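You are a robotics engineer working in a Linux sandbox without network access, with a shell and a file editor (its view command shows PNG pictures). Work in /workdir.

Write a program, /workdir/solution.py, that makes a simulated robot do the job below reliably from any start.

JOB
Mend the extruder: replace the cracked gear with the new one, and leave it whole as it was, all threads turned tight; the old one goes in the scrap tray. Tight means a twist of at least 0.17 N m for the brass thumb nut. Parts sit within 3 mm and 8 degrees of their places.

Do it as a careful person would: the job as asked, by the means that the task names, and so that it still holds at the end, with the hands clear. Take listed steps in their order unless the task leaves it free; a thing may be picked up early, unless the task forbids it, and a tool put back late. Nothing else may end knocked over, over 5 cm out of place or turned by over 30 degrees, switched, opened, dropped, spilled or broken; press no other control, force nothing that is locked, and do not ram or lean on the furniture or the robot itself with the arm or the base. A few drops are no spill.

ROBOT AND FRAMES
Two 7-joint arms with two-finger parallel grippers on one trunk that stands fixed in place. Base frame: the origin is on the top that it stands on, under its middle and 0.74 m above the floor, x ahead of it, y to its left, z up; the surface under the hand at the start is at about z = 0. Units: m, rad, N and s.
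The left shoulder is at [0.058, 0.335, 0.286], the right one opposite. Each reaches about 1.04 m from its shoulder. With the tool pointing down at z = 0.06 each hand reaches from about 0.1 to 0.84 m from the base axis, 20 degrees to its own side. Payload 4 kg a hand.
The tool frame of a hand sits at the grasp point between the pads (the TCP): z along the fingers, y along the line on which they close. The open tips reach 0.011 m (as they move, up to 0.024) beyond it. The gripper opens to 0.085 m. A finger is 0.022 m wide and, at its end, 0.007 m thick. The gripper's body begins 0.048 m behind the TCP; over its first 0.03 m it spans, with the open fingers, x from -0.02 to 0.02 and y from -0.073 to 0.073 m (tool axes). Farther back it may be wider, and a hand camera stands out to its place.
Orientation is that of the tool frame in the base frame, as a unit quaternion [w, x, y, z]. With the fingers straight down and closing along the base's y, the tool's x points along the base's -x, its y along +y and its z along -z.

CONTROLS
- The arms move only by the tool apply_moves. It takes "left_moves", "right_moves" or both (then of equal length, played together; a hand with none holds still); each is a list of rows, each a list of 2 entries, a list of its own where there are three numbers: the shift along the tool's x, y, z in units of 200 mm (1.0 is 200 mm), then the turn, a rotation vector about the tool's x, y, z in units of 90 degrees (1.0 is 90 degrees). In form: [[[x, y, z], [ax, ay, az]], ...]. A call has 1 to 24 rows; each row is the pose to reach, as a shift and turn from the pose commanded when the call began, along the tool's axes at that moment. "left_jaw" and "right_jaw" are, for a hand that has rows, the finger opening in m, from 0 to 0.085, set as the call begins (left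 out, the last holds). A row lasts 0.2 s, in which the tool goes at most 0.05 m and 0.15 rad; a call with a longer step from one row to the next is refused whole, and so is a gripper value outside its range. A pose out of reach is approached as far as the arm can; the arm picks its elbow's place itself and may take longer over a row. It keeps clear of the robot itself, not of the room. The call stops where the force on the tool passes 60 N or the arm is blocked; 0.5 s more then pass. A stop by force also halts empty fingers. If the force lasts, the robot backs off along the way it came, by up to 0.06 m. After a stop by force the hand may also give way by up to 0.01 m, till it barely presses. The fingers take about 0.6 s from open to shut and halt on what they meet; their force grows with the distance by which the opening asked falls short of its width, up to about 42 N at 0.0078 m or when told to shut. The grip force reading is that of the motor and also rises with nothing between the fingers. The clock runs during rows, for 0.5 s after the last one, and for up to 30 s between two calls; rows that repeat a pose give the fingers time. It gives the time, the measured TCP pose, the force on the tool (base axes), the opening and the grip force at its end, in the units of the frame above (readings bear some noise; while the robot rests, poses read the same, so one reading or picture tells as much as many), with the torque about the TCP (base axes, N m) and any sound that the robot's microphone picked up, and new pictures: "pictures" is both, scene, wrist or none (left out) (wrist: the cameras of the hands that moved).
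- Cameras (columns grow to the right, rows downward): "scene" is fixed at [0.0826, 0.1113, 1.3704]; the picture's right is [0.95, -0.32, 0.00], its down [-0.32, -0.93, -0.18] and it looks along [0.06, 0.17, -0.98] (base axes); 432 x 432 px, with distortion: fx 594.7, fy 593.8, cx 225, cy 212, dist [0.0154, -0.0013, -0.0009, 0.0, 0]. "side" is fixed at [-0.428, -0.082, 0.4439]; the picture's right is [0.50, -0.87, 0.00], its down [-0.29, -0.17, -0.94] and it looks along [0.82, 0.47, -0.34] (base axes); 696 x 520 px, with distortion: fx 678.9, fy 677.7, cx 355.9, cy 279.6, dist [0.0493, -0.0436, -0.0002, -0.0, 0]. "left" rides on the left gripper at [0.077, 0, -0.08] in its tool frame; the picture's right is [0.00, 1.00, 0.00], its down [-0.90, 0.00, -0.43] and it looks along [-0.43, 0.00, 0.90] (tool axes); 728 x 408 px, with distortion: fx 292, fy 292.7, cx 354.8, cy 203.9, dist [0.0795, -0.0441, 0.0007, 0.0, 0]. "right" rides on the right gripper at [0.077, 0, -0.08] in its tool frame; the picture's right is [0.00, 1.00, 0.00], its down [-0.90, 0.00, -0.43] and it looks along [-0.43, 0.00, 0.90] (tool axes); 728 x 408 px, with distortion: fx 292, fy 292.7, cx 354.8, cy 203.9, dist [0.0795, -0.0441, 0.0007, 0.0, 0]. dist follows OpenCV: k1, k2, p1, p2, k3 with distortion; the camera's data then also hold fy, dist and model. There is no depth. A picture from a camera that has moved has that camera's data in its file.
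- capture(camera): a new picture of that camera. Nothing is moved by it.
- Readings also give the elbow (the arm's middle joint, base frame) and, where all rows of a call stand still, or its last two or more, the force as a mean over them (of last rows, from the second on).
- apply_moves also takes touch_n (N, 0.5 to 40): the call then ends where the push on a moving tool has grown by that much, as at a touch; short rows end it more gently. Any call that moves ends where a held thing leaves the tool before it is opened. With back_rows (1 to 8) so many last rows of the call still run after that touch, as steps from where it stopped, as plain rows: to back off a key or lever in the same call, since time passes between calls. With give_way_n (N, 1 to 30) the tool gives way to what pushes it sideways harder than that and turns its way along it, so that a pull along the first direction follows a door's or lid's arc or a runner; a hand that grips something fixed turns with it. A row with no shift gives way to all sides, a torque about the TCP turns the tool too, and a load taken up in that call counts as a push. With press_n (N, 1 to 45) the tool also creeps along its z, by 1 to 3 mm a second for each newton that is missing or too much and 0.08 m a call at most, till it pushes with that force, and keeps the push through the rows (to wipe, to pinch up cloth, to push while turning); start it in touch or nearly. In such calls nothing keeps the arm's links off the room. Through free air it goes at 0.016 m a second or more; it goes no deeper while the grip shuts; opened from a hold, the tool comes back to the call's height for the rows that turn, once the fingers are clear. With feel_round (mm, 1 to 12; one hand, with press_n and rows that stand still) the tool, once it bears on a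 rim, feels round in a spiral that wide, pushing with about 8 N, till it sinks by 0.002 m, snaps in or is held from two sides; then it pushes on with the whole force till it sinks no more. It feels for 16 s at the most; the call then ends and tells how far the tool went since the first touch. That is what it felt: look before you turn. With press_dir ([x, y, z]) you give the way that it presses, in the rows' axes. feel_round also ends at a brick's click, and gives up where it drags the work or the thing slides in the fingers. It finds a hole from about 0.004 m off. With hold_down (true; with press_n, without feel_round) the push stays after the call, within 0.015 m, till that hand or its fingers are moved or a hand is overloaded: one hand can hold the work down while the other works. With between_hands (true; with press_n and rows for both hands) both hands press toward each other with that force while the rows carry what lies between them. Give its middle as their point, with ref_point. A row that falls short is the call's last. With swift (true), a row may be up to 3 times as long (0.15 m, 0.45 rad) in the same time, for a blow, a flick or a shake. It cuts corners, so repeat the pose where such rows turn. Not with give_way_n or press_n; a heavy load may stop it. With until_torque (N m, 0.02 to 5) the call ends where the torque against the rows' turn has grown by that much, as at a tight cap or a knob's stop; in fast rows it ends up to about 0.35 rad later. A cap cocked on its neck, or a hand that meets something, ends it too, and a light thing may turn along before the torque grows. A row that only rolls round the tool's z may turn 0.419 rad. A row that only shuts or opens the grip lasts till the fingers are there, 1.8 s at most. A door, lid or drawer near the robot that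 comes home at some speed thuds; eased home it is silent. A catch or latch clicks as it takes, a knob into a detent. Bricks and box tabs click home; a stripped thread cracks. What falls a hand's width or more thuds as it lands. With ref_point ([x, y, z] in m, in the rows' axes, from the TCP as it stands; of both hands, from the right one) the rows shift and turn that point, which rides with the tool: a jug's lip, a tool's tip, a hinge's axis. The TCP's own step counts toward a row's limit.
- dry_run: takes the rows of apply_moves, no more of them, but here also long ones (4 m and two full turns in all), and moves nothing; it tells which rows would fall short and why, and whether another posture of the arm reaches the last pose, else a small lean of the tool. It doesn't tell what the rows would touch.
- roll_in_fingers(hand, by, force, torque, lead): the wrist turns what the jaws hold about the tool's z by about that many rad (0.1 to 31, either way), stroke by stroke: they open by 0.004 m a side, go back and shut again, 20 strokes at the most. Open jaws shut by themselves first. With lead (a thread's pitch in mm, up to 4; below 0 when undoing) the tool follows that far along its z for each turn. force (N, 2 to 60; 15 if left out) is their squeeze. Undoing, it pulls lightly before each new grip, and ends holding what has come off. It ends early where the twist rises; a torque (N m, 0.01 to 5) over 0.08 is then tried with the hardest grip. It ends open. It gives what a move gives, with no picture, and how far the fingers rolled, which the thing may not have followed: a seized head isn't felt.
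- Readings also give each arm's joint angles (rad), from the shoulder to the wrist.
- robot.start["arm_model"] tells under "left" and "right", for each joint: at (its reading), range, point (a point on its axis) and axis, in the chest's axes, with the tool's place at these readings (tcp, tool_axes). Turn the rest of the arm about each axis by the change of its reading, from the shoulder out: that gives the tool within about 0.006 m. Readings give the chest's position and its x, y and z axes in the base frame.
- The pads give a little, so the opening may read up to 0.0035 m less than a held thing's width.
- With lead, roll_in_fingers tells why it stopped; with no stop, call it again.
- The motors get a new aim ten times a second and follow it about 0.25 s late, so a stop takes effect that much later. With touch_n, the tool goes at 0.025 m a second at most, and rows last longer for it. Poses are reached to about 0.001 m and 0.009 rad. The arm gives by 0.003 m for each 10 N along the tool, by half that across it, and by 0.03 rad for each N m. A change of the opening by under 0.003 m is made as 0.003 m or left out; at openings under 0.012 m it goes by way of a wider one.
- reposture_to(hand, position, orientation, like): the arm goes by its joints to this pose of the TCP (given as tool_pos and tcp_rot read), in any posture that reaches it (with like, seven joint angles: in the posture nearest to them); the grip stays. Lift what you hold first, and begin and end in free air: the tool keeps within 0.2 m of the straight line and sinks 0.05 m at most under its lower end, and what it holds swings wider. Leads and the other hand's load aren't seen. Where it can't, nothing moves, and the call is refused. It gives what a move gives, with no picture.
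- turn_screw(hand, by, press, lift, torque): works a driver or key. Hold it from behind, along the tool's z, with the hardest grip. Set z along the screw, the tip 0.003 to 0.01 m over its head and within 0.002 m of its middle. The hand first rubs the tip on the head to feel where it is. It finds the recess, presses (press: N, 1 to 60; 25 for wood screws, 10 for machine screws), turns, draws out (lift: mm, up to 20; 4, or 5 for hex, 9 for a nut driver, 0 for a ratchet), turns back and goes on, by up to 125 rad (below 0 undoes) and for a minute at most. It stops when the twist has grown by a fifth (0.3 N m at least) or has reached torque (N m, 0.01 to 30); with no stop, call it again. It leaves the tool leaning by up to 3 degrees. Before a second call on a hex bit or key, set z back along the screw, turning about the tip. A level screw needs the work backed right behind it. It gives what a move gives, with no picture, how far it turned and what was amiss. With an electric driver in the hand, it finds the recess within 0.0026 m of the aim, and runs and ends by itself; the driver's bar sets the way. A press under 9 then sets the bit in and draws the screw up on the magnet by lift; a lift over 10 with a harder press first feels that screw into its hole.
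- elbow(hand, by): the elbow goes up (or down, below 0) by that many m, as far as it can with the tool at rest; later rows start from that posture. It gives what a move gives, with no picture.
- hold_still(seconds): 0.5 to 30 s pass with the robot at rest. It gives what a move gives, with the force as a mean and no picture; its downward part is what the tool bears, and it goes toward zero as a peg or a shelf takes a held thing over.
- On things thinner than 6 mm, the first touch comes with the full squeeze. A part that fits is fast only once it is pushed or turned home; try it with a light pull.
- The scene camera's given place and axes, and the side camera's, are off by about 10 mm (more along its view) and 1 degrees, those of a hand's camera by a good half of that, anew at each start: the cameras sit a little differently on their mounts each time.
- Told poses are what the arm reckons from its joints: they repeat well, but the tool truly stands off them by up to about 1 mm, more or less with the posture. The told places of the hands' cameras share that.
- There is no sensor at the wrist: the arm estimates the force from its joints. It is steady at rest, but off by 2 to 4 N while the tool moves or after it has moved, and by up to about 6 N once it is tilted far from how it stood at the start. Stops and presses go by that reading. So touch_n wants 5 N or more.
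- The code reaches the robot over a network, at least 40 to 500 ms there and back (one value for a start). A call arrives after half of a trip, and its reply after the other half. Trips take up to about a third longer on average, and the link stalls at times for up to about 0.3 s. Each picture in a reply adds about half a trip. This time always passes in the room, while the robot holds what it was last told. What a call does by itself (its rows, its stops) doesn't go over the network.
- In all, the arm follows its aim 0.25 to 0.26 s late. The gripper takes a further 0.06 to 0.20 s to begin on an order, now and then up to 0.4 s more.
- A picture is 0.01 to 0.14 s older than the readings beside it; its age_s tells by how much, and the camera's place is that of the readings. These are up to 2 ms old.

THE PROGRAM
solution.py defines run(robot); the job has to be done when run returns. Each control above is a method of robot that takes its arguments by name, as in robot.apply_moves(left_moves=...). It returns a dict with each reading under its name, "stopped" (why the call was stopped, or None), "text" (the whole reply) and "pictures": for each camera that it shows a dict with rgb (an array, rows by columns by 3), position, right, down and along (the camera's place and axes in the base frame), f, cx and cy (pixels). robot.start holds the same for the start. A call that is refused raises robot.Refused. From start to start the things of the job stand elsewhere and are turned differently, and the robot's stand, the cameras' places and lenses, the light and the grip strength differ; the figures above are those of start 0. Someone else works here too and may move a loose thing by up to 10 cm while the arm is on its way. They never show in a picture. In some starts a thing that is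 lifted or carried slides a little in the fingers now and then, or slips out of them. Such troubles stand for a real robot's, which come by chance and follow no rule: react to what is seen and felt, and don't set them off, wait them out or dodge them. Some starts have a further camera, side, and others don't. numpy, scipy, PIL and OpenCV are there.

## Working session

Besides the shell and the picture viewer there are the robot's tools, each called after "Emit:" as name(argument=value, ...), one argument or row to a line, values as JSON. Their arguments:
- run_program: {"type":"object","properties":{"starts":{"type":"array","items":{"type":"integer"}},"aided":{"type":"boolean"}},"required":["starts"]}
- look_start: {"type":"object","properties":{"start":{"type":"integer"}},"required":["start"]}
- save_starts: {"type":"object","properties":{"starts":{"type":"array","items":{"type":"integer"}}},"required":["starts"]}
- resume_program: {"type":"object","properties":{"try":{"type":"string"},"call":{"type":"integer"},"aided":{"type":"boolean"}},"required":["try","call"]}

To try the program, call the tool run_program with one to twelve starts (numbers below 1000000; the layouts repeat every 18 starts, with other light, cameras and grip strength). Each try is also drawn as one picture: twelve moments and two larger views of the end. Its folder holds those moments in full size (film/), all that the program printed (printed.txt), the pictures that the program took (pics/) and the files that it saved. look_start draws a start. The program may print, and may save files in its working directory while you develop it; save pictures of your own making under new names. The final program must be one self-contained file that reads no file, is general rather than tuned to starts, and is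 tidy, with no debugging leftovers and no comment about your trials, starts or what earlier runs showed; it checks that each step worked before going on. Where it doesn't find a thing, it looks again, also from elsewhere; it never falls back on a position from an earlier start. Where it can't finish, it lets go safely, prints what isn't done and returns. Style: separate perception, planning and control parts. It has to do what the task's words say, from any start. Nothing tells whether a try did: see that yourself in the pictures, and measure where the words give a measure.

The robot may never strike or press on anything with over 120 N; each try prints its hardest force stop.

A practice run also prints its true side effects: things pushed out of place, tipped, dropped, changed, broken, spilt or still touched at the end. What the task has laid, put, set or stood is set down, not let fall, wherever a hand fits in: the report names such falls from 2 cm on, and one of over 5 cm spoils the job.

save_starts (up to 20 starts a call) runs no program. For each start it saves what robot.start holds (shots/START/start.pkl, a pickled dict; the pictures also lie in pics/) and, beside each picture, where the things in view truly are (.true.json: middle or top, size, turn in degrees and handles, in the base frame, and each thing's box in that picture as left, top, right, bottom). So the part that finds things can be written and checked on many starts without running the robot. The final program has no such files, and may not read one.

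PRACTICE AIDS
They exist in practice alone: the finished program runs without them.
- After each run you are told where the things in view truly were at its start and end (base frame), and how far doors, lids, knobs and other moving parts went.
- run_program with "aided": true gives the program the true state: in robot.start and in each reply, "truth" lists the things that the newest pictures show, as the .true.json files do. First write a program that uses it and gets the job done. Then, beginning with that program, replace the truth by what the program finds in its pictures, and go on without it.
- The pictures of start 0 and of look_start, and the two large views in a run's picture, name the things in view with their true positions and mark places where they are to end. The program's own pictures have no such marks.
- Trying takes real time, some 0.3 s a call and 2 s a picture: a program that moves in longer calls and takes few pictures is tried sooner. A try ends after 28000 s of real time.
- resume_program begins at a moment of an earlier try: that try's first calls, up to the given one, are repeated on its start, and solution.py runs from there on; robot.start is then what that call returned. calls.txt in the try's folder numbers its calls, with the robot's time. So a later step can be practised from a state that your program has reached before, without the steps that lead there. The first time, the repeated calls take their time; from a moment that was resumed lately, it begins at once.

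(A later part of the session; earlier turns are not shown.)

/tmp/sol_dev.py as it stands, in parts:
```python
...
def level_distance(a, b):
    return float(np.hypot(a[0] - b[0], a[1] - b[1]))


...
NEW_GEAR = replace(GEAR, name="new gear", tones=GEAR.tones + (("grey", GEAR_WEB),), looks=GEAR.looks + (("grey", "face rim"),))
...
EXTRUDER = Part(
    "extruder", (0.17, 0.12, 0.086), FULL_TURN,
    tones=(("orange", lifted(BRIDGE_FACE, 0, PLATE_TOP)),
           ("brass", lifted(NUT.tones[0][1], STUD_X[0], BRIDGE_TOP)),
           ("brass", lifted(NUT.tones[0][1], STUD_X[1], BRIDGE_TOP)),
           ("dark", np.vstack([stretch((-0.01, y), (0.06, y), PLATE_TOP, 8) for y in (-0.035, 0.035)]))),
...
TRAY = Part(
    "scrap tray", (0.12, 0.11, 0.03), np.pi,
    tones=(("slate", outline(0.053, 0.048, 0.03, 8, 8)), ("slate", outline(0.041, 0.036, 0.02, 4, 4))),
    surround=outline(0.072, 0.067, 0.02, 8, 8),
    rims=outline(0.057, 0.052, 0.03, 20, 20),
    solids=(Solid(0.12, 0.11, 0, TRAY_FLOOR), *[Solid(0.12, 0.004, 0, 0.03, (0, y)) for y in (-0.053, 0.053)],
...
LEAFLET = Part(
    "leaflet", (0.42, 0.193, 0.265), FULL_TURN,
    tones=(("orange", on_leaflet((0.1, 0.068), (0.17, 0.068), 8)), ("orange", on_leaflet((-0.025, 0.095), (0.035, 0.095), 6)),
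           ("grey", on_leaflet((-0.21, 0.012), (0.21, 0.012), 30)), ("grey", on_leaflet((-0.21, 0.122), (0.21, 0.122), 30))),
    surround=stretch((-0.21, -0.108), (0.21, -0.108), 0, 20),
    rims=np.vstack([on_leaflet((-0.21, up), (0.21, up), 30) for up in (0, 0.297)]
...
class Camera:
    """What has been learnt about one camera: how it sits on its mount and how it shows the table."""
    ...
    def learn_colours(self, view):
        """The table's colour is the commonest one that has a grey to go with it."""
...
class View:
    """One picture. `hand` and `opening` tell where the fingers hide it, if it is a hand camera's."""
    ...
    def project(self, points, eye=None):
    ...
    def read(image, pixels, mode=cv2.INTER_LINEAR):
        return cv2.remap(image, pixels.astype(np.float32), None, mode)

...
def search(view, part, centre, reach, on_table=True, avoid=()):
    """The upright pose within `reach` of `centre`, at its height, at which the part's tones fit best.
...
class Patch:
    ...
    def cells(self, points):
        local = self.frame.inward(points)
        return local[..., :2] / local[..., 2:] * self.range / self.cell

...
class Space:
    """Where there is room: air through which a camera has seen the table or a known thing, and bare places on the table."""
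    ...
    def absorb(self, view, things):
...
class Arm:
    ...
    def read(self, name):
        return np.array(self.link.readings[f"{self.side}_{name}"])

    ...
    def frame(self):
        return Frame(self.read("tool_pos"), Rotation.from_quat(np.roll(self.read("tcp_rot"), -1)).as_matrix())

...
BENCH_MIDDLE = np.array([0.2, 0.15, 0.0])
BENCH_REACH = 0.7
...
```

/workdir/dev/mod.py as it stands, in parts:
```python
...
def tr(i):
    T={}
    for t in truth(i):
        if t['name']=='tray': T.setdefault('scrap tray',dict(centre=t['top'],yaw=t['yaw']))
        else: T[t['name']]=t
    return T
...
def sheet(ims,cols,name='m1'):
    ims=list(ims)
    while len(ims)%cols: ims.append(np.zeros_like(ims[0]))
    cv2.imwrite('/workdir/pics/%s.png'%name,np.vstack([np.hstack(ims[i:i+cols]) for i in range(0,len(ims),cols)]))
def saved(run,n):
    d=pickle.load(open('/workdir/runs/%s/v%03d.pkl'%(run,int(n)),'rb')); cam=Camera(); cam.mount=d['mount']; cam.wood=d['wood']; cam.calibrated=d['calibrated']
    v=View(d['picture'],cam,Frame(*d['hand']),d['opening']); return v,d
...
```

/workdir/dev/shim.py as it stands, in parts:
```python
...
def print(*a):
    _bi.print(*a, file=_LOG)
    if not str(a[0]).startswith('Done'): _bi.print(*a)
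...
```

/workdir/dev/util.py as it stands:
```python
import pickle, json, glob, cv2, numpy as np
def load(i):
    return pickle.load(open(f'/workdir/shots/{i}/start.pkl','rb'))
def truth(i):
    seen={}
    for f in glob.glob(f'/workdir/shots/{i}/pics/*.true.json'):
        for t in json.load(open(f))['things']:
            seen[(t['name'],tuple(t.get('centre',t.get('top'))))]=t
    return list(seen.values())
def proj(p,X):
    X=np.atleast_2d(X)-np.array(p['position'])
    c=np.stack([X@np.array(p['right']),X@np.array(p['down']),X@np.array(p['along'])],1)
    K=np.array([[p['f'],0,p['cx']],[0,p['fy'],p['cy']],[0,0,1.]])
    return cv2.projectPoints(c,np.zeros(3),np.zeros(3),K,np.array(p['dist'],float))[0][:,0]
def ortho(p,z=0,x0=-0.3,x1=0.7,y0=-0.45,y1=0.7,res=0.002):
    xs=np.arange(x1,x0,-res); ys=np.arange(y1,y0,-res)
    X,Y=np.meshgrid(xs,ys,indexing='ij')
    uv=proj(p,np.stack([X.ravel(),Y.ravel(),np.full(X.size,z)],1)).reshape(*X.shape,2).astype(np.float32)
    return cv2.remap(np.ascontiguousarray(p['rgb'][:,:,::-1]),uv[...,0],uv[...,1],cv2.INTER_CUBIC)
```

```bash
cd /workdir; cat dev/mod.py; cat dev/shim.py; cat dev/drop.py; ls shots; ls shots/200 shots/200/pics
```

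```text
import glob,sys,types,pickle,json,time
sys.path.insert(0,'/workdir/dev')
from util import load,truth
src=''.join(open(f).read() for f in sorted(glob.glob('/workdir/src/p*.py')))
import os
open('/tmp/sol_dev%d'%os.getpid(),'w').write(src); os.replace('/tmp/sol_dev%d'%os.getpid(),'/tmp/sol_dev.py')
sys.path.insert(0,'/tmp'); sys.dont_write_bytecode=True
from sol_dev import *
import sol_dev
STARTS=[0,1,2,3,4,5,6,7,8,9,10,11,12,13,14,16,17]
def tr(i):
    T={}
    for t in truth(i):
        if t['name']=='tray': T.setdefault('scrap tray',dict(centre=t['top'],yaw=t['yaw']))
        else: T[t['name']]=t
    return T
CAM_IN_TOOL=Frame(np.array([0.077,0,-0.08]),np.array([[0,1,0],[-0.903,0,-0.429],[-0.429,0,0.903]]).T)
def hand_of(pic):
    axes=Rotation.from_matrix(np.array([pic['right'],pic['down'],pic['along']],float).T).as_matrix()
    return Frame(np.array(pic['position']),axes).carry(CAM_IN_TOOL.inverse())
def draw(view,items,scale=2,crop=None):
    im=cv2.resize(np.clip(view.rgb,0,255).astype(np.uint8)[:,:,::-1],None,fx=scale,fy=scale,interpolation=cv2.INTER_CUBIC)
    m=cv2.resize(view.clear,None,fx=scale,fy=scale,interpolation=cv2.INTER_NEAREST)
    cs,_=cv2.findContours(1-m,cv2.RETR_LIST,cv2.CHAIN_APPROX_SIMPLE); cv2.drawContours(im,cs,-1,(0,255,0),1)
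    for part,frame in items:
        for u in view.project(frame.outward(part.rims[:,:3])):
            cv2.circle(im,tuple(np.round((u+.5)*scale-.5).astype(int).tolist()),1,(255,0,0),-1)
    if crop: im=im[int(crop[1]*scale):int(crop[3]*scale),int(crop[0]*scale):int(crop[2]*scale)]
    return im
def sheet(ims,cols,name='m1'):
    ims=list(ims)
    while len(ims)%cols: ims.append(np.zeros_like(ims[0]))
    cv2.imwrite('/workdir/pics/%s.png'%name,np.vstack([np.hstack(ims[i:i+cols]) for i in range(0,len(ims),cols)]))
def saved(run,n):
    d=pickle.load(open('/workdir/runs/%s/v%03d.pkl'%(run,int(n)),'rb')); cam=Camera(); cam.mount=d['mount']; cam.wood=d['wood']; cam.calibrated=d['calibrated']
    v=View(d['picture'],cam,Frame(*d['hand']),d['opening']); return v,d
import gzip
np.set_printoptions(precision=4,suppress=True,linewidth=200)
def thaw(run,step):
    parts={p.name:p for p in (NUT,GEAR,NEW_GEAR,OLD_GEAR,BRIDGE,EXTRUDER,TRAY,LEAFLET)}; made={}
    def go(f):
        if f[0]=='part': return parts[f[1]]
        if f[0]=='ref': return made[f[1]]
        if f[0]=='obj':
            cls=getattr(sol_dev,f[1]); o=made[f[2]]=cls() if cls is Space else object.__new__(cls)
            for k,v in f[3].items(): o.__dict__[k]=go(v)
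            return o
        if f[0]=='list': return [go(v) for v in f[1]]
        if f[0]=='dict': return {k:go(v) for k,v in f[1].items()}
        return f[1]
    return go(pickle.load(gzip.open('/workdir/runs/%s/state%d.gz'%(run,step))))
def wire(view,part,frame,size=200):
    c=view.project(frame.outward(part.middle)); h=int(part.radius*1.7/view.pixel_size(frame.origin))+4; k=size/(2*h)
    M=np.float32([[k,0,size/2-k*c[0]],[0,k,size/2-k*c[1]]]); im=cv2.warpAffine(np.clip(view.rgb,0,255).astype(np.uint8)[:,:,::-1],M,(size,size),flags=cv2.INTER_CUBIC)
    hh=frame.inward(view.eye.origin)[2]
    for s in part.solids:
        for pts,col in ((s.corners,(255,0,0)),(s.mouths[int(hh>s.top)].reshape(-1,3),(0,0,255))):
            for u in view.project(frame.outward(pts)): cv2.circle(im,tuple(np.round((u-c)*k+size/2).astype(int).tolist()),1,col,-1)
    return im


# ---- dev shim ----
import pickle as _pickle, time as _time, sys as _sys, traceback as _tb
np.set_printoptions(precision=4, suppress=True, linewidth=200)
_S = dict(n=0, truth=[], pics=0, t0=_time.time())
import builtins as _bi
_LOG = open('log.txt', 'w', buffering=1)
def _log(*a):
    _bi.print(*a, file=_LOG)
    if str(a[0]).strip().split(' ')[0] in ('TROUBLE', 'SAMPLE', 'real', 'INJECT', 'REFUSED', 'VERDICT') and 'no way there' not in str(a): _bi.print(('(%d) ' % _S['n'] + ' '.join(map(str, a)).strip())[:150])
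def print(*a):
    _bi.print(*a, file=_LOG)
    if not str(a[0]).startswith('Done'): _bi.print(*a)
def _note_truth(r):
    if r.get('truth') or r.get('pictures'): _S['truth'] = r.get('truth') or []
def _where():
    f = _sys._getframe(2); names = []
    while f and len(names) < 9:
        if f.f_code.co_name not in ('<lambda>', 'run', '_run', 'inner', '<module>', 'move', 'act', 'take_route', 'picture', '_look2', '_tno2', '_fs2', 'first_shortfall', 'first_miss', '_mv2', '_rec2'): names.append(f.f_code.co_name)
        if f.f_code.co_name == 'run': break
        f = f.f_back
    return '<'.join(names[:3])
def _swing(r, h, R):
    sh = np.array([0.06, 0.33 if h == 'left' else -0.33, 0.286]); w = np.array(r[h + '_tool_pos']) - HAND_LENGTH * R[:, 2]
    return (np.array(r[h + '_elbow']) - sh) @ heading(bearing(w - sh) + np.pi / 2)
class _Robot:
    def __init__(s, r): s._r = r; s.start = r.start; s.Refused = r.Refused; _note_truth(r.start)
    def __getattr__(s, name):
        fn = getattr(s._r, name)
        def call(**k):
            try: r = fn(**k)
            except s.Refused as e:
                _log('REFUSED', name, e, _where()); raise
            _S['n'] += 1; _note_truth(r)
            if name == 'capture':
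                _S['pics'] += 1; _S['pic'] = r
                _log('#%d capture %s %s' % (_S['n'], k['camera'], _where()))
            elif name == 'dry_run':
                if 'every row' not in r['text']: _log('#%d dry %s | %s' % (_S['n'], _where(), r['text'][:230].replace('\n', ' ')))
            else:
                h = k.get('hand') or ('left' if 'left_moves' in k else 'right')
                rows = k.get(h + '_moves', []); o = {a: b for a, b in k.items() if not a.endswith('_moves') and a != 'press_dir'}
                q = r[h + '_tcp_rot']; R = Rotation.from_quat(np.roll(q, -1)).as_matrix(); st = stance_of(Frame(np.array(r[h + '_tool_pos']), R), 0)
                snd = [l for l in r['text'].split('\n') if 'sound' in l or 'heard' in l or 'sank' in l]
                _log('#%d t%.1f %s %s n%d %s p%s y%.1f l%.1f o%.4f g%.0f F%s q7 %.2f e%.2f %s %s' % (_S['n'], r['t'], h[0] if name == 'apply_moves' else name, _where(), len(rows), o or '', st[:3], st[3] / DEGREE, st[4] / DEGREE, r[h + '_opening'], r[h + '_gripper_force'], r[h + '_force'], r[h + '_joint angles'][6], _swing(r, h, R), ('STOP ' + r['stopped'].replace('stopped in ', '').replace(' (right hand)', '').split(';')[0].replace('the force on the tool changed by as much as was asked', 'touch')[:150]) if r['stopped'] else '', snd or ''))
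            return r
        return call
_NAMES = {'thumb nut': 'brass thumb nut', 'new gear': 'gear', 'extruder': 'idler bridge'}
def _err(part, frame):
    names = ['gear', 'cracked gear'] if part is GEAR else [_NAMES.get(part.name, part.name)]
    c = frame.outward([0, 0, part.size[2] / 2 if part is not EXTRUDER else 0.055])
    ts = [t for t in _S['truth'] if t['name'] in names and 'centre' in t]
    if not ts: return ''
    t = min(ts, key=lambda t: np.linalg.norm(c - t['centre']))
    return 'ERR %s yaw %.1f (true tilt %s)' % (((c - t['centre']) * 1000).round(1), wrap(frame.yaw - t['yaw'] * DEGREE, part.period or 1e-9) / DEGREE, t.get('tilt'))
_look = Arm.look
def _look2(self):
    v = _look(self); v.n, v.truth = _S['n'], _S['pic'].get('truth')
    _pickle.dump(dict(picture=_S['pic']['pictures'][self.side], truth=_S['pic'].get('truth'), hand=(v.hand.origin, v.hand.axes), opening=self.opening, mount=self.camera.mount.copy(), wood=self.camera.wood, calibrated=self.camera.calibrated,
                      in_hand=(self.in_hand.origin, self.in_hand.axes) if self.load else None, load=self.load.part.name if self.load else None), open('v%03d.pkl' % _S['n'], 'wb'))
    return v
Arm.look = _look2
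_search, _locate, _lih, _calibrate, _fit = search, locate, locate_in_hand, Calibration.finish, fit
def search(view, part, centre, reach, *a, **k):
    r = _search(view, part, centre, reach, *a, **k); _log('   search', part.name, 'reach', reach, 'score %.2f' % r.score, r.frame.origin, _err(part, r.frame) if view.hand is None or part is TRAY else ''); return r
def locate(view, part, *a, **k):
    r = _locate(view, part, *a, **k); _log('   locate', part.name, *(('%.2f' % r.score, r.frame.origin, _err(part, r.frame)) if r else ('NONE',))); return r
def locate_in_hand(view, part, in_hand):
    r = _lih(view, part, in_hand); ch = in_hand.relate(r.frame)
    _log('   in hand', part.name, '%.2f' % r.score, 'change', (ch.origin * 1000).round(1), 'tilt %.1f' % (ch.tilt / DEGREE), _err(part, view.hand.carry(r.frame))); return r
def _cal2(self):
    r = _calibrate(self); _log('   calibrate', r, len(self.views), (self.camera.mount * 1000).round(1), *((self.frame.origin, self.frame.yaw / DEGREE, _err(self.part, self.frame), np.round([share_on_edges(v, self.part, self.frame, e, 1.2) for v, e in self.edges.items()], 2)) if self.frame else ('NONE',))); return r
Calibration.finish = _cal2
def fit(view, part, frame, *a, **k):
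    r = _fit(view, part, frame, *a, **k)
    if _sys._getframe(1).f_code.co_name in ('take_measured', 'sits_at'): _log('   ' + _sys._getframe(1).f_code.co_name, part.name, '%.2f' % r.score, 'moved', ((r.frame.origin - frame.origin) * 1000).round(1), 'in hand', (view.hand.inward(r.frame.origin) * 1000).round(1), _err(part, r.frame))
    return r
_still = stillness
def stillness(before, after, base):
    r = _still(before, after, base)
    ys = [[t['yaw'] for t in v.truth or [] if 'nut' in t['name'] and level_distance(base, t['centre']) < 0.01] for v in (before, after)]
    _log('   still %.2f' % r, before.n, after.n, 'true', *ys); return r
_fs = Winder.try_out
def _fs2(self):
    r = _fs(self); s = self.stroke; _log('   stroke lean %.0f from %.0f to %.0f' % (s.lean / DEGREE, s.low / DEGREE, s.high / DEGREE)); return r
Winder.try_out = _fs2
_fp = find_posture
def find_posture(views, part, centres, odds):
    r = _fp(views, part, centres, odds)
    _log('   posture', part.name, '%.2f' % r.score, [v.n for v in views], r.frame.outward(part.middle), 'tilt %.0f' % (r.frame.tilt / DEGREE), 'low %.1f' % (1000 * part.lowest(r.frame)), _err(part, r.frame))
    _S.setdefault('post', []).append('%.2f/t%.0f/z%.0f' % (r.score, r.frame.tilt / DEGREE, 1000 * part.lowest(r.frame)))
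    _pickle.dump(dict(views=[v.n for v in views], part=part.name, centres=centres), open('q%03d.pkl' % _S['n'], 'wb')); return r
_ti = Trouble.__init__
def _ti2(self, *a):
    Exception.__init__(self, *a); _log('   TROUBLE', type(self).__name__, *a)
Trouble.__init__ = _ti2
import gzip as _gzip, io as _io
_PARTS = {p.name: p for p in (NUT, GEAR, NEW_GEAR, OLD_GEAR, BRIDGE, EXTRUDER, TRAY, LEAFLET)}
_CLASSES = (Repair, Link, Arm, Planner, Space, Camera, View, Thing, Frame, Stroke, Grip, Winder)
def _freeze(o, seen):
    if isinstance(o, Part): return ('part', o.name)
    if isinstance(o, _CLASSES):
        if id(o) in seen: return ('ref', id(o))
        seen.add(id(o)); d = {k: v for k, v in o.__dict__.items() if k not in ('robot', 'readings', 'cells')}
        if isinstance(o, Space): d.update(depth=None, elbow_room=None)
        return ('obj', type(o).__name__, id(o), {k: _freeze(v, seen) for k, v in d.items()})
    if isinstance(o, list): return ('list', [_freeze(v, seen) for v in o])
    if isinstance(o, dict): return ('dict', {k: _freeze(v, seen) for k, v in o.items()})
    return ('raw', o)
def _thaw(f, made):
    if f[0] == 'part': return _PARTS[f[1]]
    if f[0] == 'ref': return made[f[1]]
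    if f[0] == 'obj':
        cls = globals()[f[1]]; o = made[f[2]] = cls() if cls is Space else object.__new__(cls)
        for k, v in f[3].items(): o.__dict__[k] = _thaw(v, made)
        return o
    if f[0] == 'list': return [_thaw(v, made) for v in f[1]]
    if f[0] == 'dict': return {k: _thaw(v, made) for k, v in f[1].items()}
    return f[1]
RESUME = None
_steps, _init = Repair.steps, Repair.__init__
def _init2(self, robot):
    if not RESUME: return _init(self, robot)
    f = _pickle.load(_gzip.open('/workdir/runs/%s/state%d.gz' % RESUME)); robot.start.setdefault('arm_model', {s: dict(point=[[0.06, y, -0.128]]) for s, y in (('left', .33), ('right', -.33))})
    _init(self, robot); made = {f[2]: self}
    for k, v in f[3].items(): self.__dict__[k] = _thaw(v, made)
    self.link.robot, self.link.readings = robot, robot.start
def _steps2(self):
    def wrapped(k, step):
        def inner():
            if RESUME and k < RESUME[1]: return
            _log('=== step %d begins after call %d' % (k, _S['n']))
            if k: _pickle.dump(_freeze(self, set()), _gzip.open('state%d.gz' % k, 'wb', compresslevel=1))
            try: step()
            except Trouble: raise
            except Exception:
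                _log('SAMPLE CRASH'); print(_tb.format_exc()); raise
        return inner
    return [(name, wrapped(k, step)) for k, (name, step) in enumerate(_steps(self))]
Repair.steps, Repair.__init__ = _steps2, _init2
_run = run
def run(robot):
    try: _run(_Robot(robot))
    finally: _log('real %.0f s, cpu %.0f s, calls %d, pictures %d' % (_time.time() - _S['t0'], _time.process_time(), _S['n'], _S['pics']))
_tno = Repair.take_nut_off
def _tno2(self, index):
    if index == 0:
        _pickle.dump(dict(air=np.packbits(self.planner.space.air), bare=self.planner.space.bare, things=[(t.part.name, t.frame.origin, t.frame.yaw, t.in_the_way) for t in self.planner.things], mount=self.overhead.mount), open('space.pkl', 'wb'))
    return _tno(self, index)
Repair.take_nut_off = _tno2

_rec = Workbench.recover
def _rec2(self, thing, seat=None):
    n = _S['n']; _S['post'] = []
    try:
        r = _rec(self, thing, seat); _log('VERDICT recovered', thing.part.name, 'from', n, 'on seat' if r else '', *_S['post']); return r
    except Trouble:
        _log('VERDICT LOST', thing.part.name, 'from', n, *_S['post']); raise
Workbench.recover = _rec2

# ---- injected drops ----
DROP_P = 0.22
_mv = Arm.move
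def _mv2(self, stances, jaw=None, strained=False, **o):
    names = []; f = _sys._getframe(1)
    while f: names.append(f.f_code.co_name); f = f.f_back
    rng = _S.setdefault('rng', np.random.default_rng(int(_time.time() * 1000) % 100000))
    if self.load and names[0] == 'go' and _S.get(self.load.part.name, 0) < 2 and rng.random() < (0.03 if 'recover' in names else DROP_P * (2 if self.load.part is NEW_GEAR else 1)):
        _S[self.load.part.name] = _S.get(self.load.part.name, 0) + 1
        k = rng.integers(1, len(stances) + 1); name = self.load.part.name; side = self.side
        here = self.stance if k == 1 else stances[k - 2]
        _mv(self, list(stances[:k - 1]) + [here + rng.uniform(0.5, 1) * (stances[k - 1] - here)], jaw)
        rot = rng.uniform(-1, 1, 3) * [0.3, 0.6, 0] * (rng.random() < 0.6)
        rows = [[[0, 0, -0.1 * min(s * 3, 1) * bool(rot.any())], (rot * s / (np.pi / 2)).tolist()] for s in np.arange(1, 6) / 5]
        if self.link.first_shortfall(side, rows) is not None: rows = [[[0, 0, 0], [0, 0, 0]]]; rot = rot * 0
        back = self.stance
        self.link.act('apply_moves', **{side + '_moves': rows})
        _log('INJECT', name, self.frame.origin, (rot / DEGREE).round())
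        for j in (self.held_width + 0.006, 0.0): self.link.act('apply_moves', **{side + '_moves': [[[0, 0, 0], [0, 0, 0]]], side + '_jaw': j})
        if rot.any(): self.link.act('apply_moves', **{side + '_moves': [[(np.array(r[0]) * s).tolist(), (np.array(r[1]) * s).tolist()] for r in rows_from(self.frame, [back]) for s in np.arange(1, 7) / 6]})
        return _mv(self, [back], 0.0)
    return _mv(self, stances, jaw, strained, **o)
Arm.move = _mv2
0
1
10
11
12
13
14
16
17
2
200
201
202
203
204
205
206
207
208
209
211
212
214
215
216
217
218
219
220
3
4
5
6
7
8
9
shots/200:
pics
start.pkl

shots/200/pics:
000_left.json
000_left.png
000_left.true.json
000_right.json
000_right.png
000_right.true.json
000_scene.json
000_scene.png
000_scene.true.json
000_side.json
000_side.png
000_side.true.json
```

Emit:
save_starts(
  starts=[221,222,223,224,225,226,227,228,229,230,232,233,234,235,236,237,238,239,240,241],
)

```text
shots/221: start.pkl, pics/000_scene.true.json, pics/000_right.true.json, pics/000_left.true.json, pics/000_side.true.json
shots/222: start.pkl, pics/000_scene.true.json, pics/000_right.true.json, pics/000_left.true.json, pics/000_side.true.json
shots/223: start.pkl, pics/000_scene.true.json, pics/000_right.true.json, pics/000_left.true.json, pics/000_side.true.json
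shots/224: start.pkl, pics/000_scene.true.json, pics/000_right.true.json, pics/000_left.true.json, pics/000_side.true.json
shots/225: start.pkl, pics/000_scene.true.json, pics/000_right.true.json, pics/000_left.true.json, pics/000_side.true.json
start 226: the simulator could not run this start; take another
shots/227: start.pkl, pics/000_scene.true.json, pics/000_right.true.json, pics/000_left.true.json, pics/000_side.true.json
shots/228: start.pkl, pics/000_scene.true.json, pics/000_right.true.json, pics/000_left.true.json, pics/000_side.true.json
shots/229: start.pkl, pics/000_scene.true.json, pics/000_right.true.json, pics/000_left.true.json, pics/000_side.true.json
shots/230: start.pkl, pics/000_scene.true.json, pics/000_right.true.json, pics/000_left.true.json, pics/000_side.true.json
shots/232: start.pkl, pics/000_scene.true.json, pics/000_right.true.json, pics/000_left.true.json, pics/000_side.true.json
shots/233: start.pkl, pics/000_scene.true.json, pics/000_right.true.json, pics/000_left.true.json, pics/000_side.true.json
shots/234: start.pkl, pics/000_scene.true.json, pics/000_right.true.json, pics/000_left.true.json, pics/000_side.true.json
shots/235: start.pkl, pics/000_scene.true.json, pics/000_right.true.json, pics/000_left.true.json, pics/000_side.true.json
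shots/236: start.pkl, pics/000_scene.true.json, pics/000_right.true.json, pics/000_left.true.json, pics/000_side.true.json
shots/237: start.pkl, pics/000_scene.true.json, pics/000_right.true.json, pics/000_left.true.json, pics/000_side.true.json
shots/238: start.pkl, pics/000_scene.true.json, pics/000_right.true.json, pics/000_left.true.json, pics/000_side.true.json
shots/239: start.pkl, pics/000_scene.true.json, pics/000_right.true.json, pics/000_left.true.json, pics/000_side.true.json
shots/240: start.pkl, pics/000_scene.true.json, pics/000_right.true.json, pics/000_left.true.json, pics/000_side.true.json
shots/241: start.pkl, pics/000_scene.true.json, pics/000_right.true.json, pics/000_left.true.json, pics/000_side.true.json
```

```bash
cd /workdir/dev; cat util.py | head -40; cat > t41.py <<'E'
from mod import *
ids=[int(a) for a in sys.argv[1:]] or sorted(int(x) for x in os.listdir('/workdir/shots') if int(x)>=200)
for i in ids:
    s=load(i); T=tr(i)
    cam=Camera(); v=View(s['pictures']['scene'],cam); cam.learn_colours(v)
    out=[]
    for part,name in ((EXTRUDER,'idler bridge'),(NEW_GEAR,'gear'),(TRAY,'scrap tray'),(LEAFLET,'leaflet')):
        r=search(v,part,BENCH_MIDDLE,BENCH_REACH,avoid=[(np.array([0.06,y,0]),0.067) for y in (.33,-.33)]+[(np.zeros(3),.072)])
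        t=T.get(name)
        e=level_distance(r.frame.origin,t['centre'])*1000 if t else -1
        out.append('%s %.2f/%4.0f%s'%(name[:4],r.score,e,'!' if (r.score>part.doubt)!=(0<=e<45) else ('-' if r.score<=part.doubt else ' ')))
    print(i,i%18,np.round(v.told.origin,2),'side' in s['pictures'],*out,flush=True)
E
python t41.py
```

```text
import pickle, json, glob, cv2, numpy as np
def load(i):
    return pickle.load(open(f'/workdir/shots/{i}/start.pkl','rb'))
def truth(i):
    seen={}
    for f in glob.glob(f'/workdir/shots/{i}/pics/*.true.json'):
        for t in json.load(open(f))['things']:
            seen[(t['name'],tuple(t.get('centre',t.get('top'))))]=t
    return list(seen.values())
def proj(p,X):
    X=np.atleast_2d(X)-np.array(p['position'])
    c=np.stack([X@np.array(p['right']),X@np.array(p['down']),X@np.array(p['along'])],1)
    K=np.array([[p['f'],0,p['cx']],[0,p['fy'],p['cy']],[0,0,1.]])
    return cv2.projectPoints(c,np.zeros(3),np.zeros(3),K,np.array(p['dist'],float))[0][:,0]
def ortho(p,z=0,x0=-0.3,x1=0.7,y0=-0.45,y1=0.7,res=0.002):
    xs=np.arange(x1,x0,-res); ys=np.arange(y1,y0,-res)
    X,Y=np.meshgrid(xs,ys,indexing='ij')
    uv=proj(p,np.stack([X.ravel(),Y.ravel(),np.full(X.size,z)],1)).reshape(*X.shape,2).astype(np.float32)
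    return cv2.remap(np.ascontiguousarray(p['rgb'][:,:,::-1]),uv[...,0],uv[...,1],cv2.INTER_CUBIC)
200 2 [0.39 0.24 1.13] True idle 0.72/  13  gear 0.32/  11! scra 1.00/   9  leaf 0.69/  -1!
201 3 [0.03 0.42 1.01] True idle 0.57/  22  gear 0.17/ 245- scra 0.81/  25  leaf 0.92/  23 
202 4 [0.32 0.13 0.96] True idle 0.37/  10  gear 1.00/  12  scra 1.00/  16  leaf 0.08/ 144-
203 5 [0.23 0.07 0.96] True idle 0.75/  16  gear 1.00/  17  scra 1.00/  16  leaf 0.95/  27 
204 6 [0.34 0.07 0.99] True idle 0.47/  18  gear 0.96/  21  scra 1.00/  19  leaf 0.06/ 432-
205 7 [0.37 0.15 1.09] True idle 0.60/   2  gear 0.97/   5  scra 0.88/  13  leaf 0.82/  -1!
206 8 [-0.05  0.28  0.98] True idle 0.59/  19  gear 0.69/  24  scra 0.39/  33! leaf 1.00/  19 
207 9 [0.3  0.2  1.01] True idle 0.98/  13  gear 0.99/  15  scra 1.00/  15  leaf 0.89/   6 
208 10 [ 0.19 -0.11  1.28] True idle 0.73/  22  gear 0.95/  25  scra 1.00/  24  leaf 0.02/ 134-
209 11 [0.34 0.15 0.99] True idle 0.46/   9  gear 0.98/   8  scra 1.00/   6  leaf 0.04/ 153-
211 13 [0.37 0.14 1.01] True idle 0.50/  17  gear 0.97/  15  scra 1.00/  19  leaf 0.97/  13 
212 14 [0.43 0.28 1.05] True idle 1.00/  12  gear 0.96/  13  scra 0.92/   7  leaf 0.92/   8 
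214 16 [0.28 0.05 1.34] True idle 0.64/   7  gear 0.95/  14  scra 1.00/  14  leaf 0.10/  10!
215 17 [0.36 0.15 1.01] True idle 0.61/  10  gear 0.94/  10  scra 1.00/  12  leaf 1.00/  14 
216 0 [0.28 0.04 1.  ] True idle 0.59/  10  gear 0.86/  11  scra 1.00/  12  leaf 0.41/  11 
217 1 [0.48 0.29 1.03] True idle 0.79/  11  gear 1.00/   9  scra 1.00/   9  leaf 0.43/  10 
218 2 [ 0.47 -0.16  1.43] True idle 0.43/  30  gear 0.94/  29  scra 1.00/  29  leaf 0.27/  -1!
219 3 [-0.05  0.24  1.33] True idle 0.93/  36  gear 0.96/  37  scra 0.42/ 515- leaf 0.90/  38 
220 4 [0.22 0.23 1.01] True idle 0.99/   9  gear 0.95/   4  scra 1.00/   5  leaf 0.92/   8 
221 5 [0.18 0.   0.92] True idle 0.60/  23  gear 0.97/  28  scra 1.00/  33  leaf 1.00/  26 
222 6 [-0.1   0.26  1.01] True idle 0.66/   6  gear 0.53/   8  scra 0.48/  10! leaf 1.00/  13 
223 7 [0.4  0.19 1.04] True idle 0.69/   7  gear 0.96/   4  scra 1.00/   3  leaf 0.81/  -1!
224 8 [0.41 0.15 1.02] True idle 0.39/   0  gear 0.95/   4  scra 1.00/   4  leaf 0.02/ 399-
225 9 [-0.23  0.37  1.28] True idle 0.46/  42  gear 0.84/  49! scra 0.37/ 660- leaf 0.99/  50!
227 11 [0.33 0.14 0.99] True idle 0.49/  28  gear 0.93/  29  scra 1.00/  30  leaf 0.04/ 165-
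228 12 [0.38 0.24 1.04] True idle 0.80/  32  gear 1.00/  36  scra 1.00/  36  leaf 0.98/  34 
229 13 [-0.21  0.53  1.27] True idle 0.43/  15  gear 0.66/  15  scra 1.00/  14  leaf 0.32/   9 
230 14 [0.43 0.08 1.01] True idle 0.63/  15  gear 0.88/  13  scra 0.91/  14  leaf 0.12/ 132-
232 16 [0.18 0.1  0.98] True idle 0.79/   6  gear 1.00/   6  scra 1.00/   1  leaf 0.06/ 163-
233 17 [0.39 0.22 1.37] True idle 0.82/  37  gear 0.92/  40  scra 0.94/  42  leaf 0.93/  35 
234 0 [0.32 0.04 1.  ] True idle 0.69/  17  gear 1.00/  16  scra 1.00/  11  leaf 0.33/   8 
235 1 [0.09 0.47 1.37] True idle 0.38/  44  gear 0.99/  43  scra 1.00/  43  leaf 0.25/  44 
236 2 [0.33 0.09 1.13] True idle 0.74/  14  gear 0.99/  13  scra 0.81/  13  leaf 0.84/  -1!
237 3 [-0.1   0.36  0.97] True idle 0.50/  12  gear 0.77/  14  scra 0.72/  12  leaf 1.00/  15 
238 4 [-0.23  0.28  1.29] True idle 0.59/  23  gear 0.89/  28  scra 0.38/ 515- leaf 0.93/  28 
239 5 [0.25 0.1  1.37] True idle 0.91/  22  gear 1.00/  23  scra 1.00/  21  leaf 0.97/  26 
240 6 [0.21 0.15 1.02] True idle 0.92/  11  gear 0.97/  11  scra 1.00/  10  leaf 0.97/   8 
241 7 [0.33 0.1  1.07] True idle 0.66/  10  gear 0.99/  12  scra 0.94/  16  leaf 0.80/  -1!
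```

```bash
cd /workdir/dev; python - <<'E'
from mod import *
ids=[200,201,202,204,206,208,219,222,224,225,230,238]
ims=[]
for i in ids:
    im=cv2.imread('/workdir/shots/%d/pics/000_scene.png'%i); im=cv2.resize(im,(432,432)); cv2.putText(im,str(i),(5,20),0,0.7,(0,0,255),2); ims.append(im)
sheet(ims,4)
print([ (t['name'],t.get('centre',t.get('top'))) for t in truth(200)])
print([ (t['name'],t.get('centre',t.get('top'))) for t in truth(2)])
E
```

```text
[('gear', [0.217, -0.046, 0.013]), ('idler bridge', [0.108, 0.161, 0.055]), ('brass thumb nut', [0.111, 0.105, 0.078]), ('brass thumb nut', [0.106, 0.217, 0.078]), ('cracked gear', [0.108, 0.169, 0.052]), ('tray', [0.107, -0.182, 0.004])]
[('gear', [0.217, -0.046, 0.013]), ('idler bridge', [0.108, 0.161, 0.055]), ('brass thumb nut', [0.111, 0.105, 0.078]), ('brass thumb nut', [0.106, 0.217, 0.078]), ('cracked gear', [0.108, 0.169, 0.052]), ('tray', [0.107, -0.182, 0.004])]
```

View /workdir/pics/m1.png

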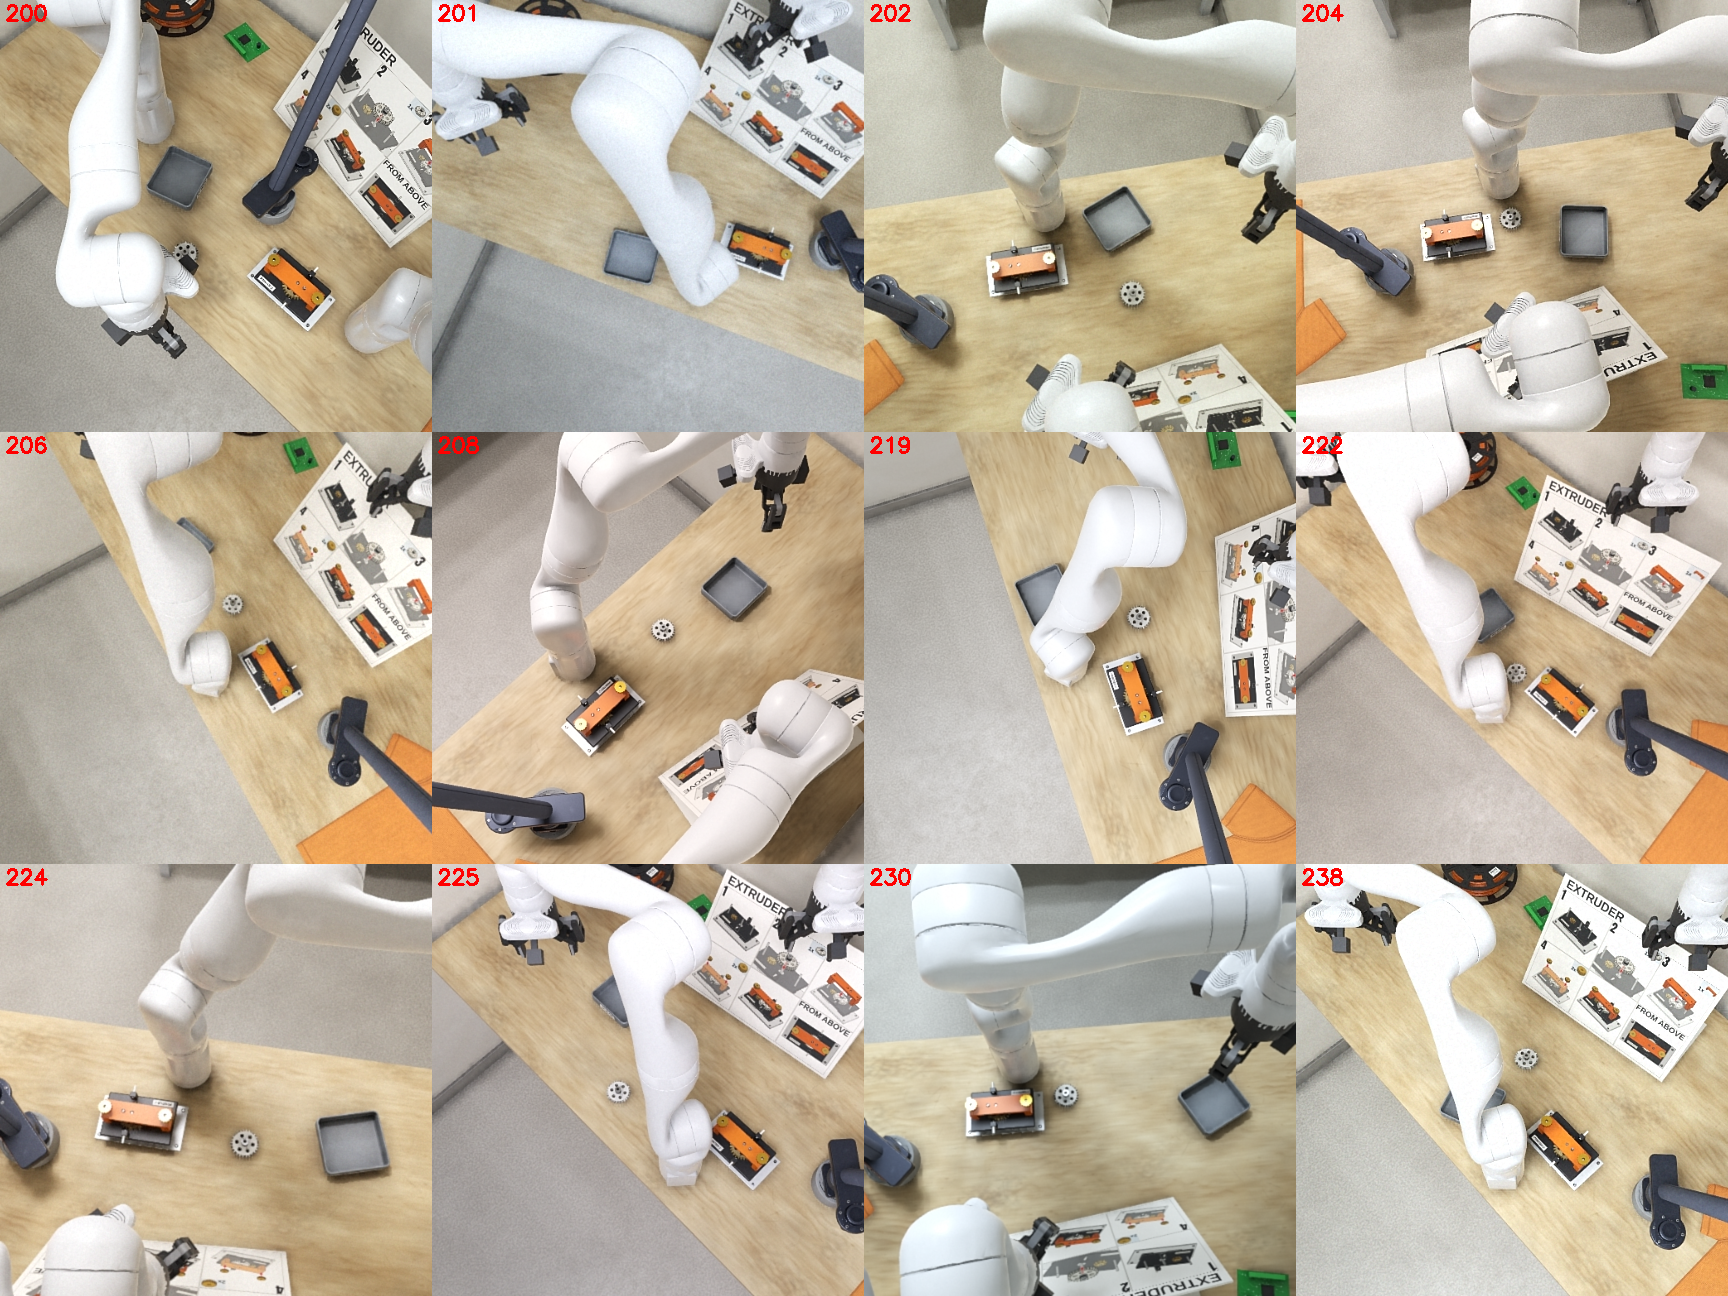

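```bash
cd /workdir/dev; ls ../runs | tail -22; cat > t42.py <<'E'
from mod import *
import re
for run in sorted(glob.glob('/workdir/runs/'+sys.argv[1])):
    run=os.path.basename(run); L=open('/workdir/runs/%s/log.txt'%run).read()
    m=re.search(r'step 1 begins after call (\d+)',L); end=int(m.group(1)) if m else 999
    k=int(run.split('start')[1])%18; T=tr(k)
    ns=[n for n in sorted(int(f[-7:-4]) for f in glob.glob('/workdir/runs/%s/v???.pkl'%run)) if n<=end]
    vs=[saved(run,n)[0] for n in ns]
    print(run,ns)
    for part,name in ((NEW_GEAR,'gear'),(TRAY,'scrap tray'),(LEAFLET,'leaflet')):
        out=[]; t0=time.time()
        for v in vs:
            r=search(v,part,BENCH_MIDDLE,BENCH_REACH,avoid=[(np.array([0.06,y,0]),0.067) for y in (.33,-.33)]+[(np.zeros(3),.072)])
            t=T.get(name); e=level_distance(r.frame.origin,t['centre'])*1000 if t else -1
            out.append('%.2f/%4.0f'%(r.score,e))
        print('  ',name[:4],*out,'%.1fs'%(time.time()-t0),flush=True)
E
python t42.py '03[34]*'
```

```text
030_start35
030_start43
031_start30
032_start30
033_start1
033_start12
033_start13
033_start14
033_start16
033_start2
033_start25
033_start3
033_start4
033_start7
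033_start8
033_start9
034_start101
034_start109
034_start110
034_start113
034_start115
034_start118
033_start1 [9, 13, 16, 19, 22, 26, 29]
   gear 0.65/   5 0.10/ 195 0.11/ 186 0.13/ 195 0.12/ 183 0.24/   2 0.10/ 270 1.9s
   scra 0.42/ 817 0.43/ 550 0.37/ 544 0.30/ 163 0.47/ 597 0.34/ 383 0.45/ 585 2.0s
   leaf 0.28/   7 0.05/  68 0.05/ 310 0.04/ 308 0.04/ 332 0.04/ 336 0.04/ 421 1.3s
033_start12 [12, 16, 19, 22, 25, 29, 32]
   gear 0.28/   3 0.16/ 172 0.11/ 394 0.67/   9 0.10/ 361 0.16/ 270 0.14/ 350 1.8s
   scra 0.55/   9 0.43/ 706 0.33/ 691 0.27/ 397 0.50/ 747 0.48/ 302 0.47/ 495 2.0s
   leaf 0.74/   9 0.43/  11 0.03/ 180 0.05/  14 0.05/ 527 0.04/ 411 0.04/ 432 1.3s
033_start13 [9, 13, 16, 19, 22, 28, 31]
   gear 0.74/  12 0.14/ 121 0.12/ 120 0.17/ 121 0.11/ 247 0.13/ 229 0.12/ 298 1.9s
   scra 0.37/ 817 0.52/  12 0.42/ 569 0.48/  23 0.36/ 321 0.43/ 184 0.37/ 337 2.3s
   leaf 0.98/   2 0.51/   6 0.03/ 213 0.12/   9 0.08/ 493 0.05/ 371 0.04/ 411 1.5s
033_start14 [9, 13, 16, 19, 22, 26, 29]
   gear 0.94/   8 0.96/   8 0.66/   4 0.80/   3 0.10/ 173 0.91/   2 0.11/ 200 2.1s
   scra 0.56/  17 0.29/ 410 0.29/ 424 0.37/ 429 0.36/ 450 0.37/ 372 0.34/ 767 2.2s
   leaf 0.83/  17 0.28/  21 0.04/ 279 0.03/ 313 0.04/ 337 0.06/ 450 0.05/ 520 1.4s
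033_start16 [11, 15, 18, 21, 24, 28, 31]
   gear 0.87/   7 0.17/ 121 0.11/ 326 0.17/ 127 0.13/ 206 0.16/ 204 0.10/ 282 2.4s
   scra 0.42/ 821 0.66/   6 0.45/ 594 0.57/  27 0.40/ 631 0.36/ 254 0.37/ 377 2.5s
   leaf 0.33/  24 0.03/  86 0.03/ 373 0.04/ 343 0.04/ 340 0.04/ 473 0.04/ 524 1.5s
033_start2 [9, 13, 16, 19, 22, 26, 29]
   gear 0.79/  11 0.71/  12 0.84/   8 0.12/ 150 0.14/ 154 0.15/ 168 0.12/ 168 1.9s
   scra 1.00/  17 0.48/ 381 0.51/ 440 0.30/ 332 0.43/ 425 0.33/ 443 0.31/ 461 2.1s
   leaf 0.04/  -1 0.04/  -1 0.03/  -1 0.02/  -1 0.04/  -1 0.02/  -1 0.03/  -1 1.4s
033_start25 [9, 13, 16, 19, 22, 26, 29]
   gear 0.94/   5 0.81/   6 0.66/   7 0.91/   7 0.78/   6 1.00/   1 0.80/   1 1.8s
   scra 0.93/   8 0.51/ 481 0.30/ 408 0.35/ 618 0.40/ 344 0.43/ 199 0.40/ 470 2.0s
   leaf 0.05/  -1 0.04/  -1 0.03/  -1 0.03/  -1 0.04/  -1 0.05/  -1 0.03/  -1 1.3s
033_start3 [12, 16, 19, 22, 25, 29, 32]
   gear 0.84/   7 0.81/   3 0.57/   3 0.83/   1 0.62/   2 0.28/   1 0.11/ 215 1.8s
   scra 0.48/  10 0.46/ 519 0.31/ 526 0.32/  14 0.35/ 548 0.38/  23 0.35/ 257 2.0s
   leaf 0.81/   7 0.34/   6 0.03/ 305 0.04/ 292 0.11/  22 0.04/ 423 0.05/ 475 1.4s
033_start4 [11, 15, 18, 21, 24, 28, 31]
   gear 0.68/  12 0.22/   8 0.18/   8 0.32/   8 0.08/ 284 0.14/ 217 0.10/ 271 1.8s
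   scra 0.58/  16 0.81/   8 0.39/  16 1.00/   6 0.43/ 546 0.90/   1 0.41/ 526 2.1s
   leaf 0.46/  17 0.03/ 374 0.03/ 372 0.02/ 323 0.08/ 589 0.05/ 471 0.05/ 522 1.3s
033_start7 [11, 15, 18, 21, 24, 28, 31]
   gear 1.00/   1 0.82/   1 0.73/   1 0.93/   0 0.78/   3 0.99/   1 0.73/   1 1.8s
   scra 0.94/   3 0.45/ 491 0.30/ 474 0.35/ 616 0.41/ 325 0.42/ 461 0.42/ 471 2.0s
   leaf 0.05/  -1 0.06/  -1 0.03/  -1 0.03/  -1 0.03/  -1 0.04/  -1 0.03/  -1 1.5s
033_start8 [10, 14, 17, 20, 23, 29, 32]
   gear 0.91/   6 0.15/ 152 0.10/ 278 0.28/   6 0.10/ 149 0.76/   1 0.12/ 227 2.0s
   scra 0.69/   6 0.39/ 650 0.28/ 657 0.28/ 327 0.38/ 671 0.38/ 276 0.37/ 678 2.0s
   leaf 0.89/   9 0.33/   2 0.03/ 311 0.03/ 264 0.09/   7 0.06/ 402 0.05/ 463 1.3s
033_start9 [11, 15, 18, 21, 24, 30, 33]
   gear 0.79/  11 0.81/   8 0.25/   7 0.66/   4 0.09/ 316 0.12/ 305 0.09/ 293 1.7s
   scra 0.41/ 698 0.33/ 355 0.28/ 484 0.31/ 378 0.37/ 717 0.31/ 419 0.39/ 537 1.9s
   leaf 0.78/  15 0.11/  28 0.04/ 301 0.03/ 351 0.05/ 543 0.06/ 499 0.04/ 520 1.3s
034_start101 [9, 13, 16, 19, 22, 26, 29]
   gear 0.78/   6 0.13/ 156 0.10/ 264 0.45/   9 0.10/ 229 0.92/   1 0.11/ 237 1.7s
   scra 0.34/ 379 0.36/ 683 0.28/ 685 0.31/ 359 0.44/ 732 0.41/ 349 0.36/ 729 1.9s
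   leaf 0.45/  21 0.19/  15 0.03/ 334 0.04/  86 0.11/   9 0.05/ 389 0.05/ 384 1.3s
034_start109 [12, 16, 19, 22, 25, 29, 32, 35, 40, 46, 49, 52, 55, 58, 61]
   gear 0.71/   4 0.12/ 192 0.12/ 188 0.14/ 192 0.12/ 184 0.34/   1 0.10/ 273 0.93/   1 0.91/   3 0.85/   1 0.98/   1 1.00/   2 0.15/ 182 0.14/ 295 0.11/ 173 3.7s
   scra 0.51/   4 0.45/  10 0.41/ 535 0.33/  21 0.42/ 602 0.30/ 212 0.49/ 584 0.52/  13 0.30/ 363 0.29/ 354 0.49/   9 0.42/ 363 0.47/ 584 0.53/ 652 0.51/ 577 4.2s
   leaf 0.46/  24 0.05/ 312 0.05/ 309 0.04/ 314 0.05/ 336 0.04/ 398 0.05/ 417 0.06/ 496 0.46/  12 0.75/   6 0.04/ 172 0.06/ 321 0.07/ 570 0.05/ 585 0.26/  17 2.9s
034_start110 [9, 13, 16, 19, 22, 26, 29]
   gear 0.93/   7 0.82/   7 0.85/   6 0.17/   7 0.16/ 154 0.16/ 166 0.12/ 170 1.9s
   scra 1.00/   9 0.48/ 402 0.46/ 428 0.29/ 361 0.47/ 354 0.34/ 380 0.40/ 460 2.1s
   leaf 0.03/  -1 0.05/  -1 0.03/  -1 0.02/  -1 0.04/  -1 0.02/  -1 0.02/  -1 1.5s
034_start113 [10, 14, 17, 20, 23, 27, 30]
   gear 0.95/  12 0.86/  11 0.11/ 158 0.71/   2 0.35/   3 0.96/   1 0.10/ 224 1.9s
   scra 0.58/  12 0.57/  19 0.34/  28 0.60/  16 0.30/ 290 0.45/ 243 0.35/ 303 2.2s
   leaf 1.00/  11 0.82/  13 0.27/  16 0.41/   3 0.46/   1 0.08/ 129 0.05/ 171 1.5s
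034_start115 [11, 15, 18, 21, 24, 28, 32]
   gear 1.00/   5 0.83/   6 0.64/   4 0.91/   6 0.80/   7 0.98/   1 0.79/   2 2.1s
   scra 0.88/   3 0.51/ 494 0.33/ 685 0.35/ 632 0.39/ 357 0.35/ 188 0.39/ 469 2.5s
   leaf 0.06/  -1 0.04/  -1 0.04/  -1 0.03/  -1 0.03/  -1 0.04/  -1 0.02/  -1 1.6s
034_start118 [13, 17, 20, 23, 26, 30, 33]
   gear 0.86/   5 0.93/   7 0.24/   8 0.98/   7 0.11/ 178 0.74/   2 0.12/ 247 2.0s
   scra 0.42/ 806 0.35/ 334 0.25/ 434 0.41/ 354 0.31/ 372 0.45/ 347 0.37/ 724 2.2s
   leaf 0.83/   6 0.22/  15 0.03/ 343 0.03/ 142 0.06/ 557 0.04/ 471 0.05/ 411 1.5s
```

```bash
cd /workdir/dev; cat > t43.py <<'E'
from mod import *
ids=sorted(int(x) for x in os.listdir('/workdir/shots') if int(x)>=200)[:36]
ims=[]
for i in ids:
    s=load(i); T=tr(i)
    cam=Camera(); v=View(s['pictures']['scene'],cam); cam.learn_colours(v)
    sp=Space(); sp.absorb(v,[])
    px=v.project(sp.cells[:,:,0]*[1,1,0]); im=np.clip(v.read(v.rgb,px),0,255).astype(np.uint8)[:,:,::-1].copy()
    im[sp.bare]=(im[sp.bare]*0.5+[0,120,0]).astype(np.uint8)
    b=ndimage.binary_opening(sp.bare,np.ones((4,4)))
    h=cv2.convexHull(np.argwhere(b)[:,::-1].astype(np.int32)); cv2.polylines(im,[h],True,(0,0,255),1)
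    im=cv2.resize(im[::-1,::-1],None,fx=2,fy=2,interpolation=cv2.INTER_NEAREST); cv2.putText(im,str(i),(5,20),0,0.6,(0,0,255),2); ims.append(im)
sheet(ims,6)
E
python t43.py
```

```text
(no output)
```

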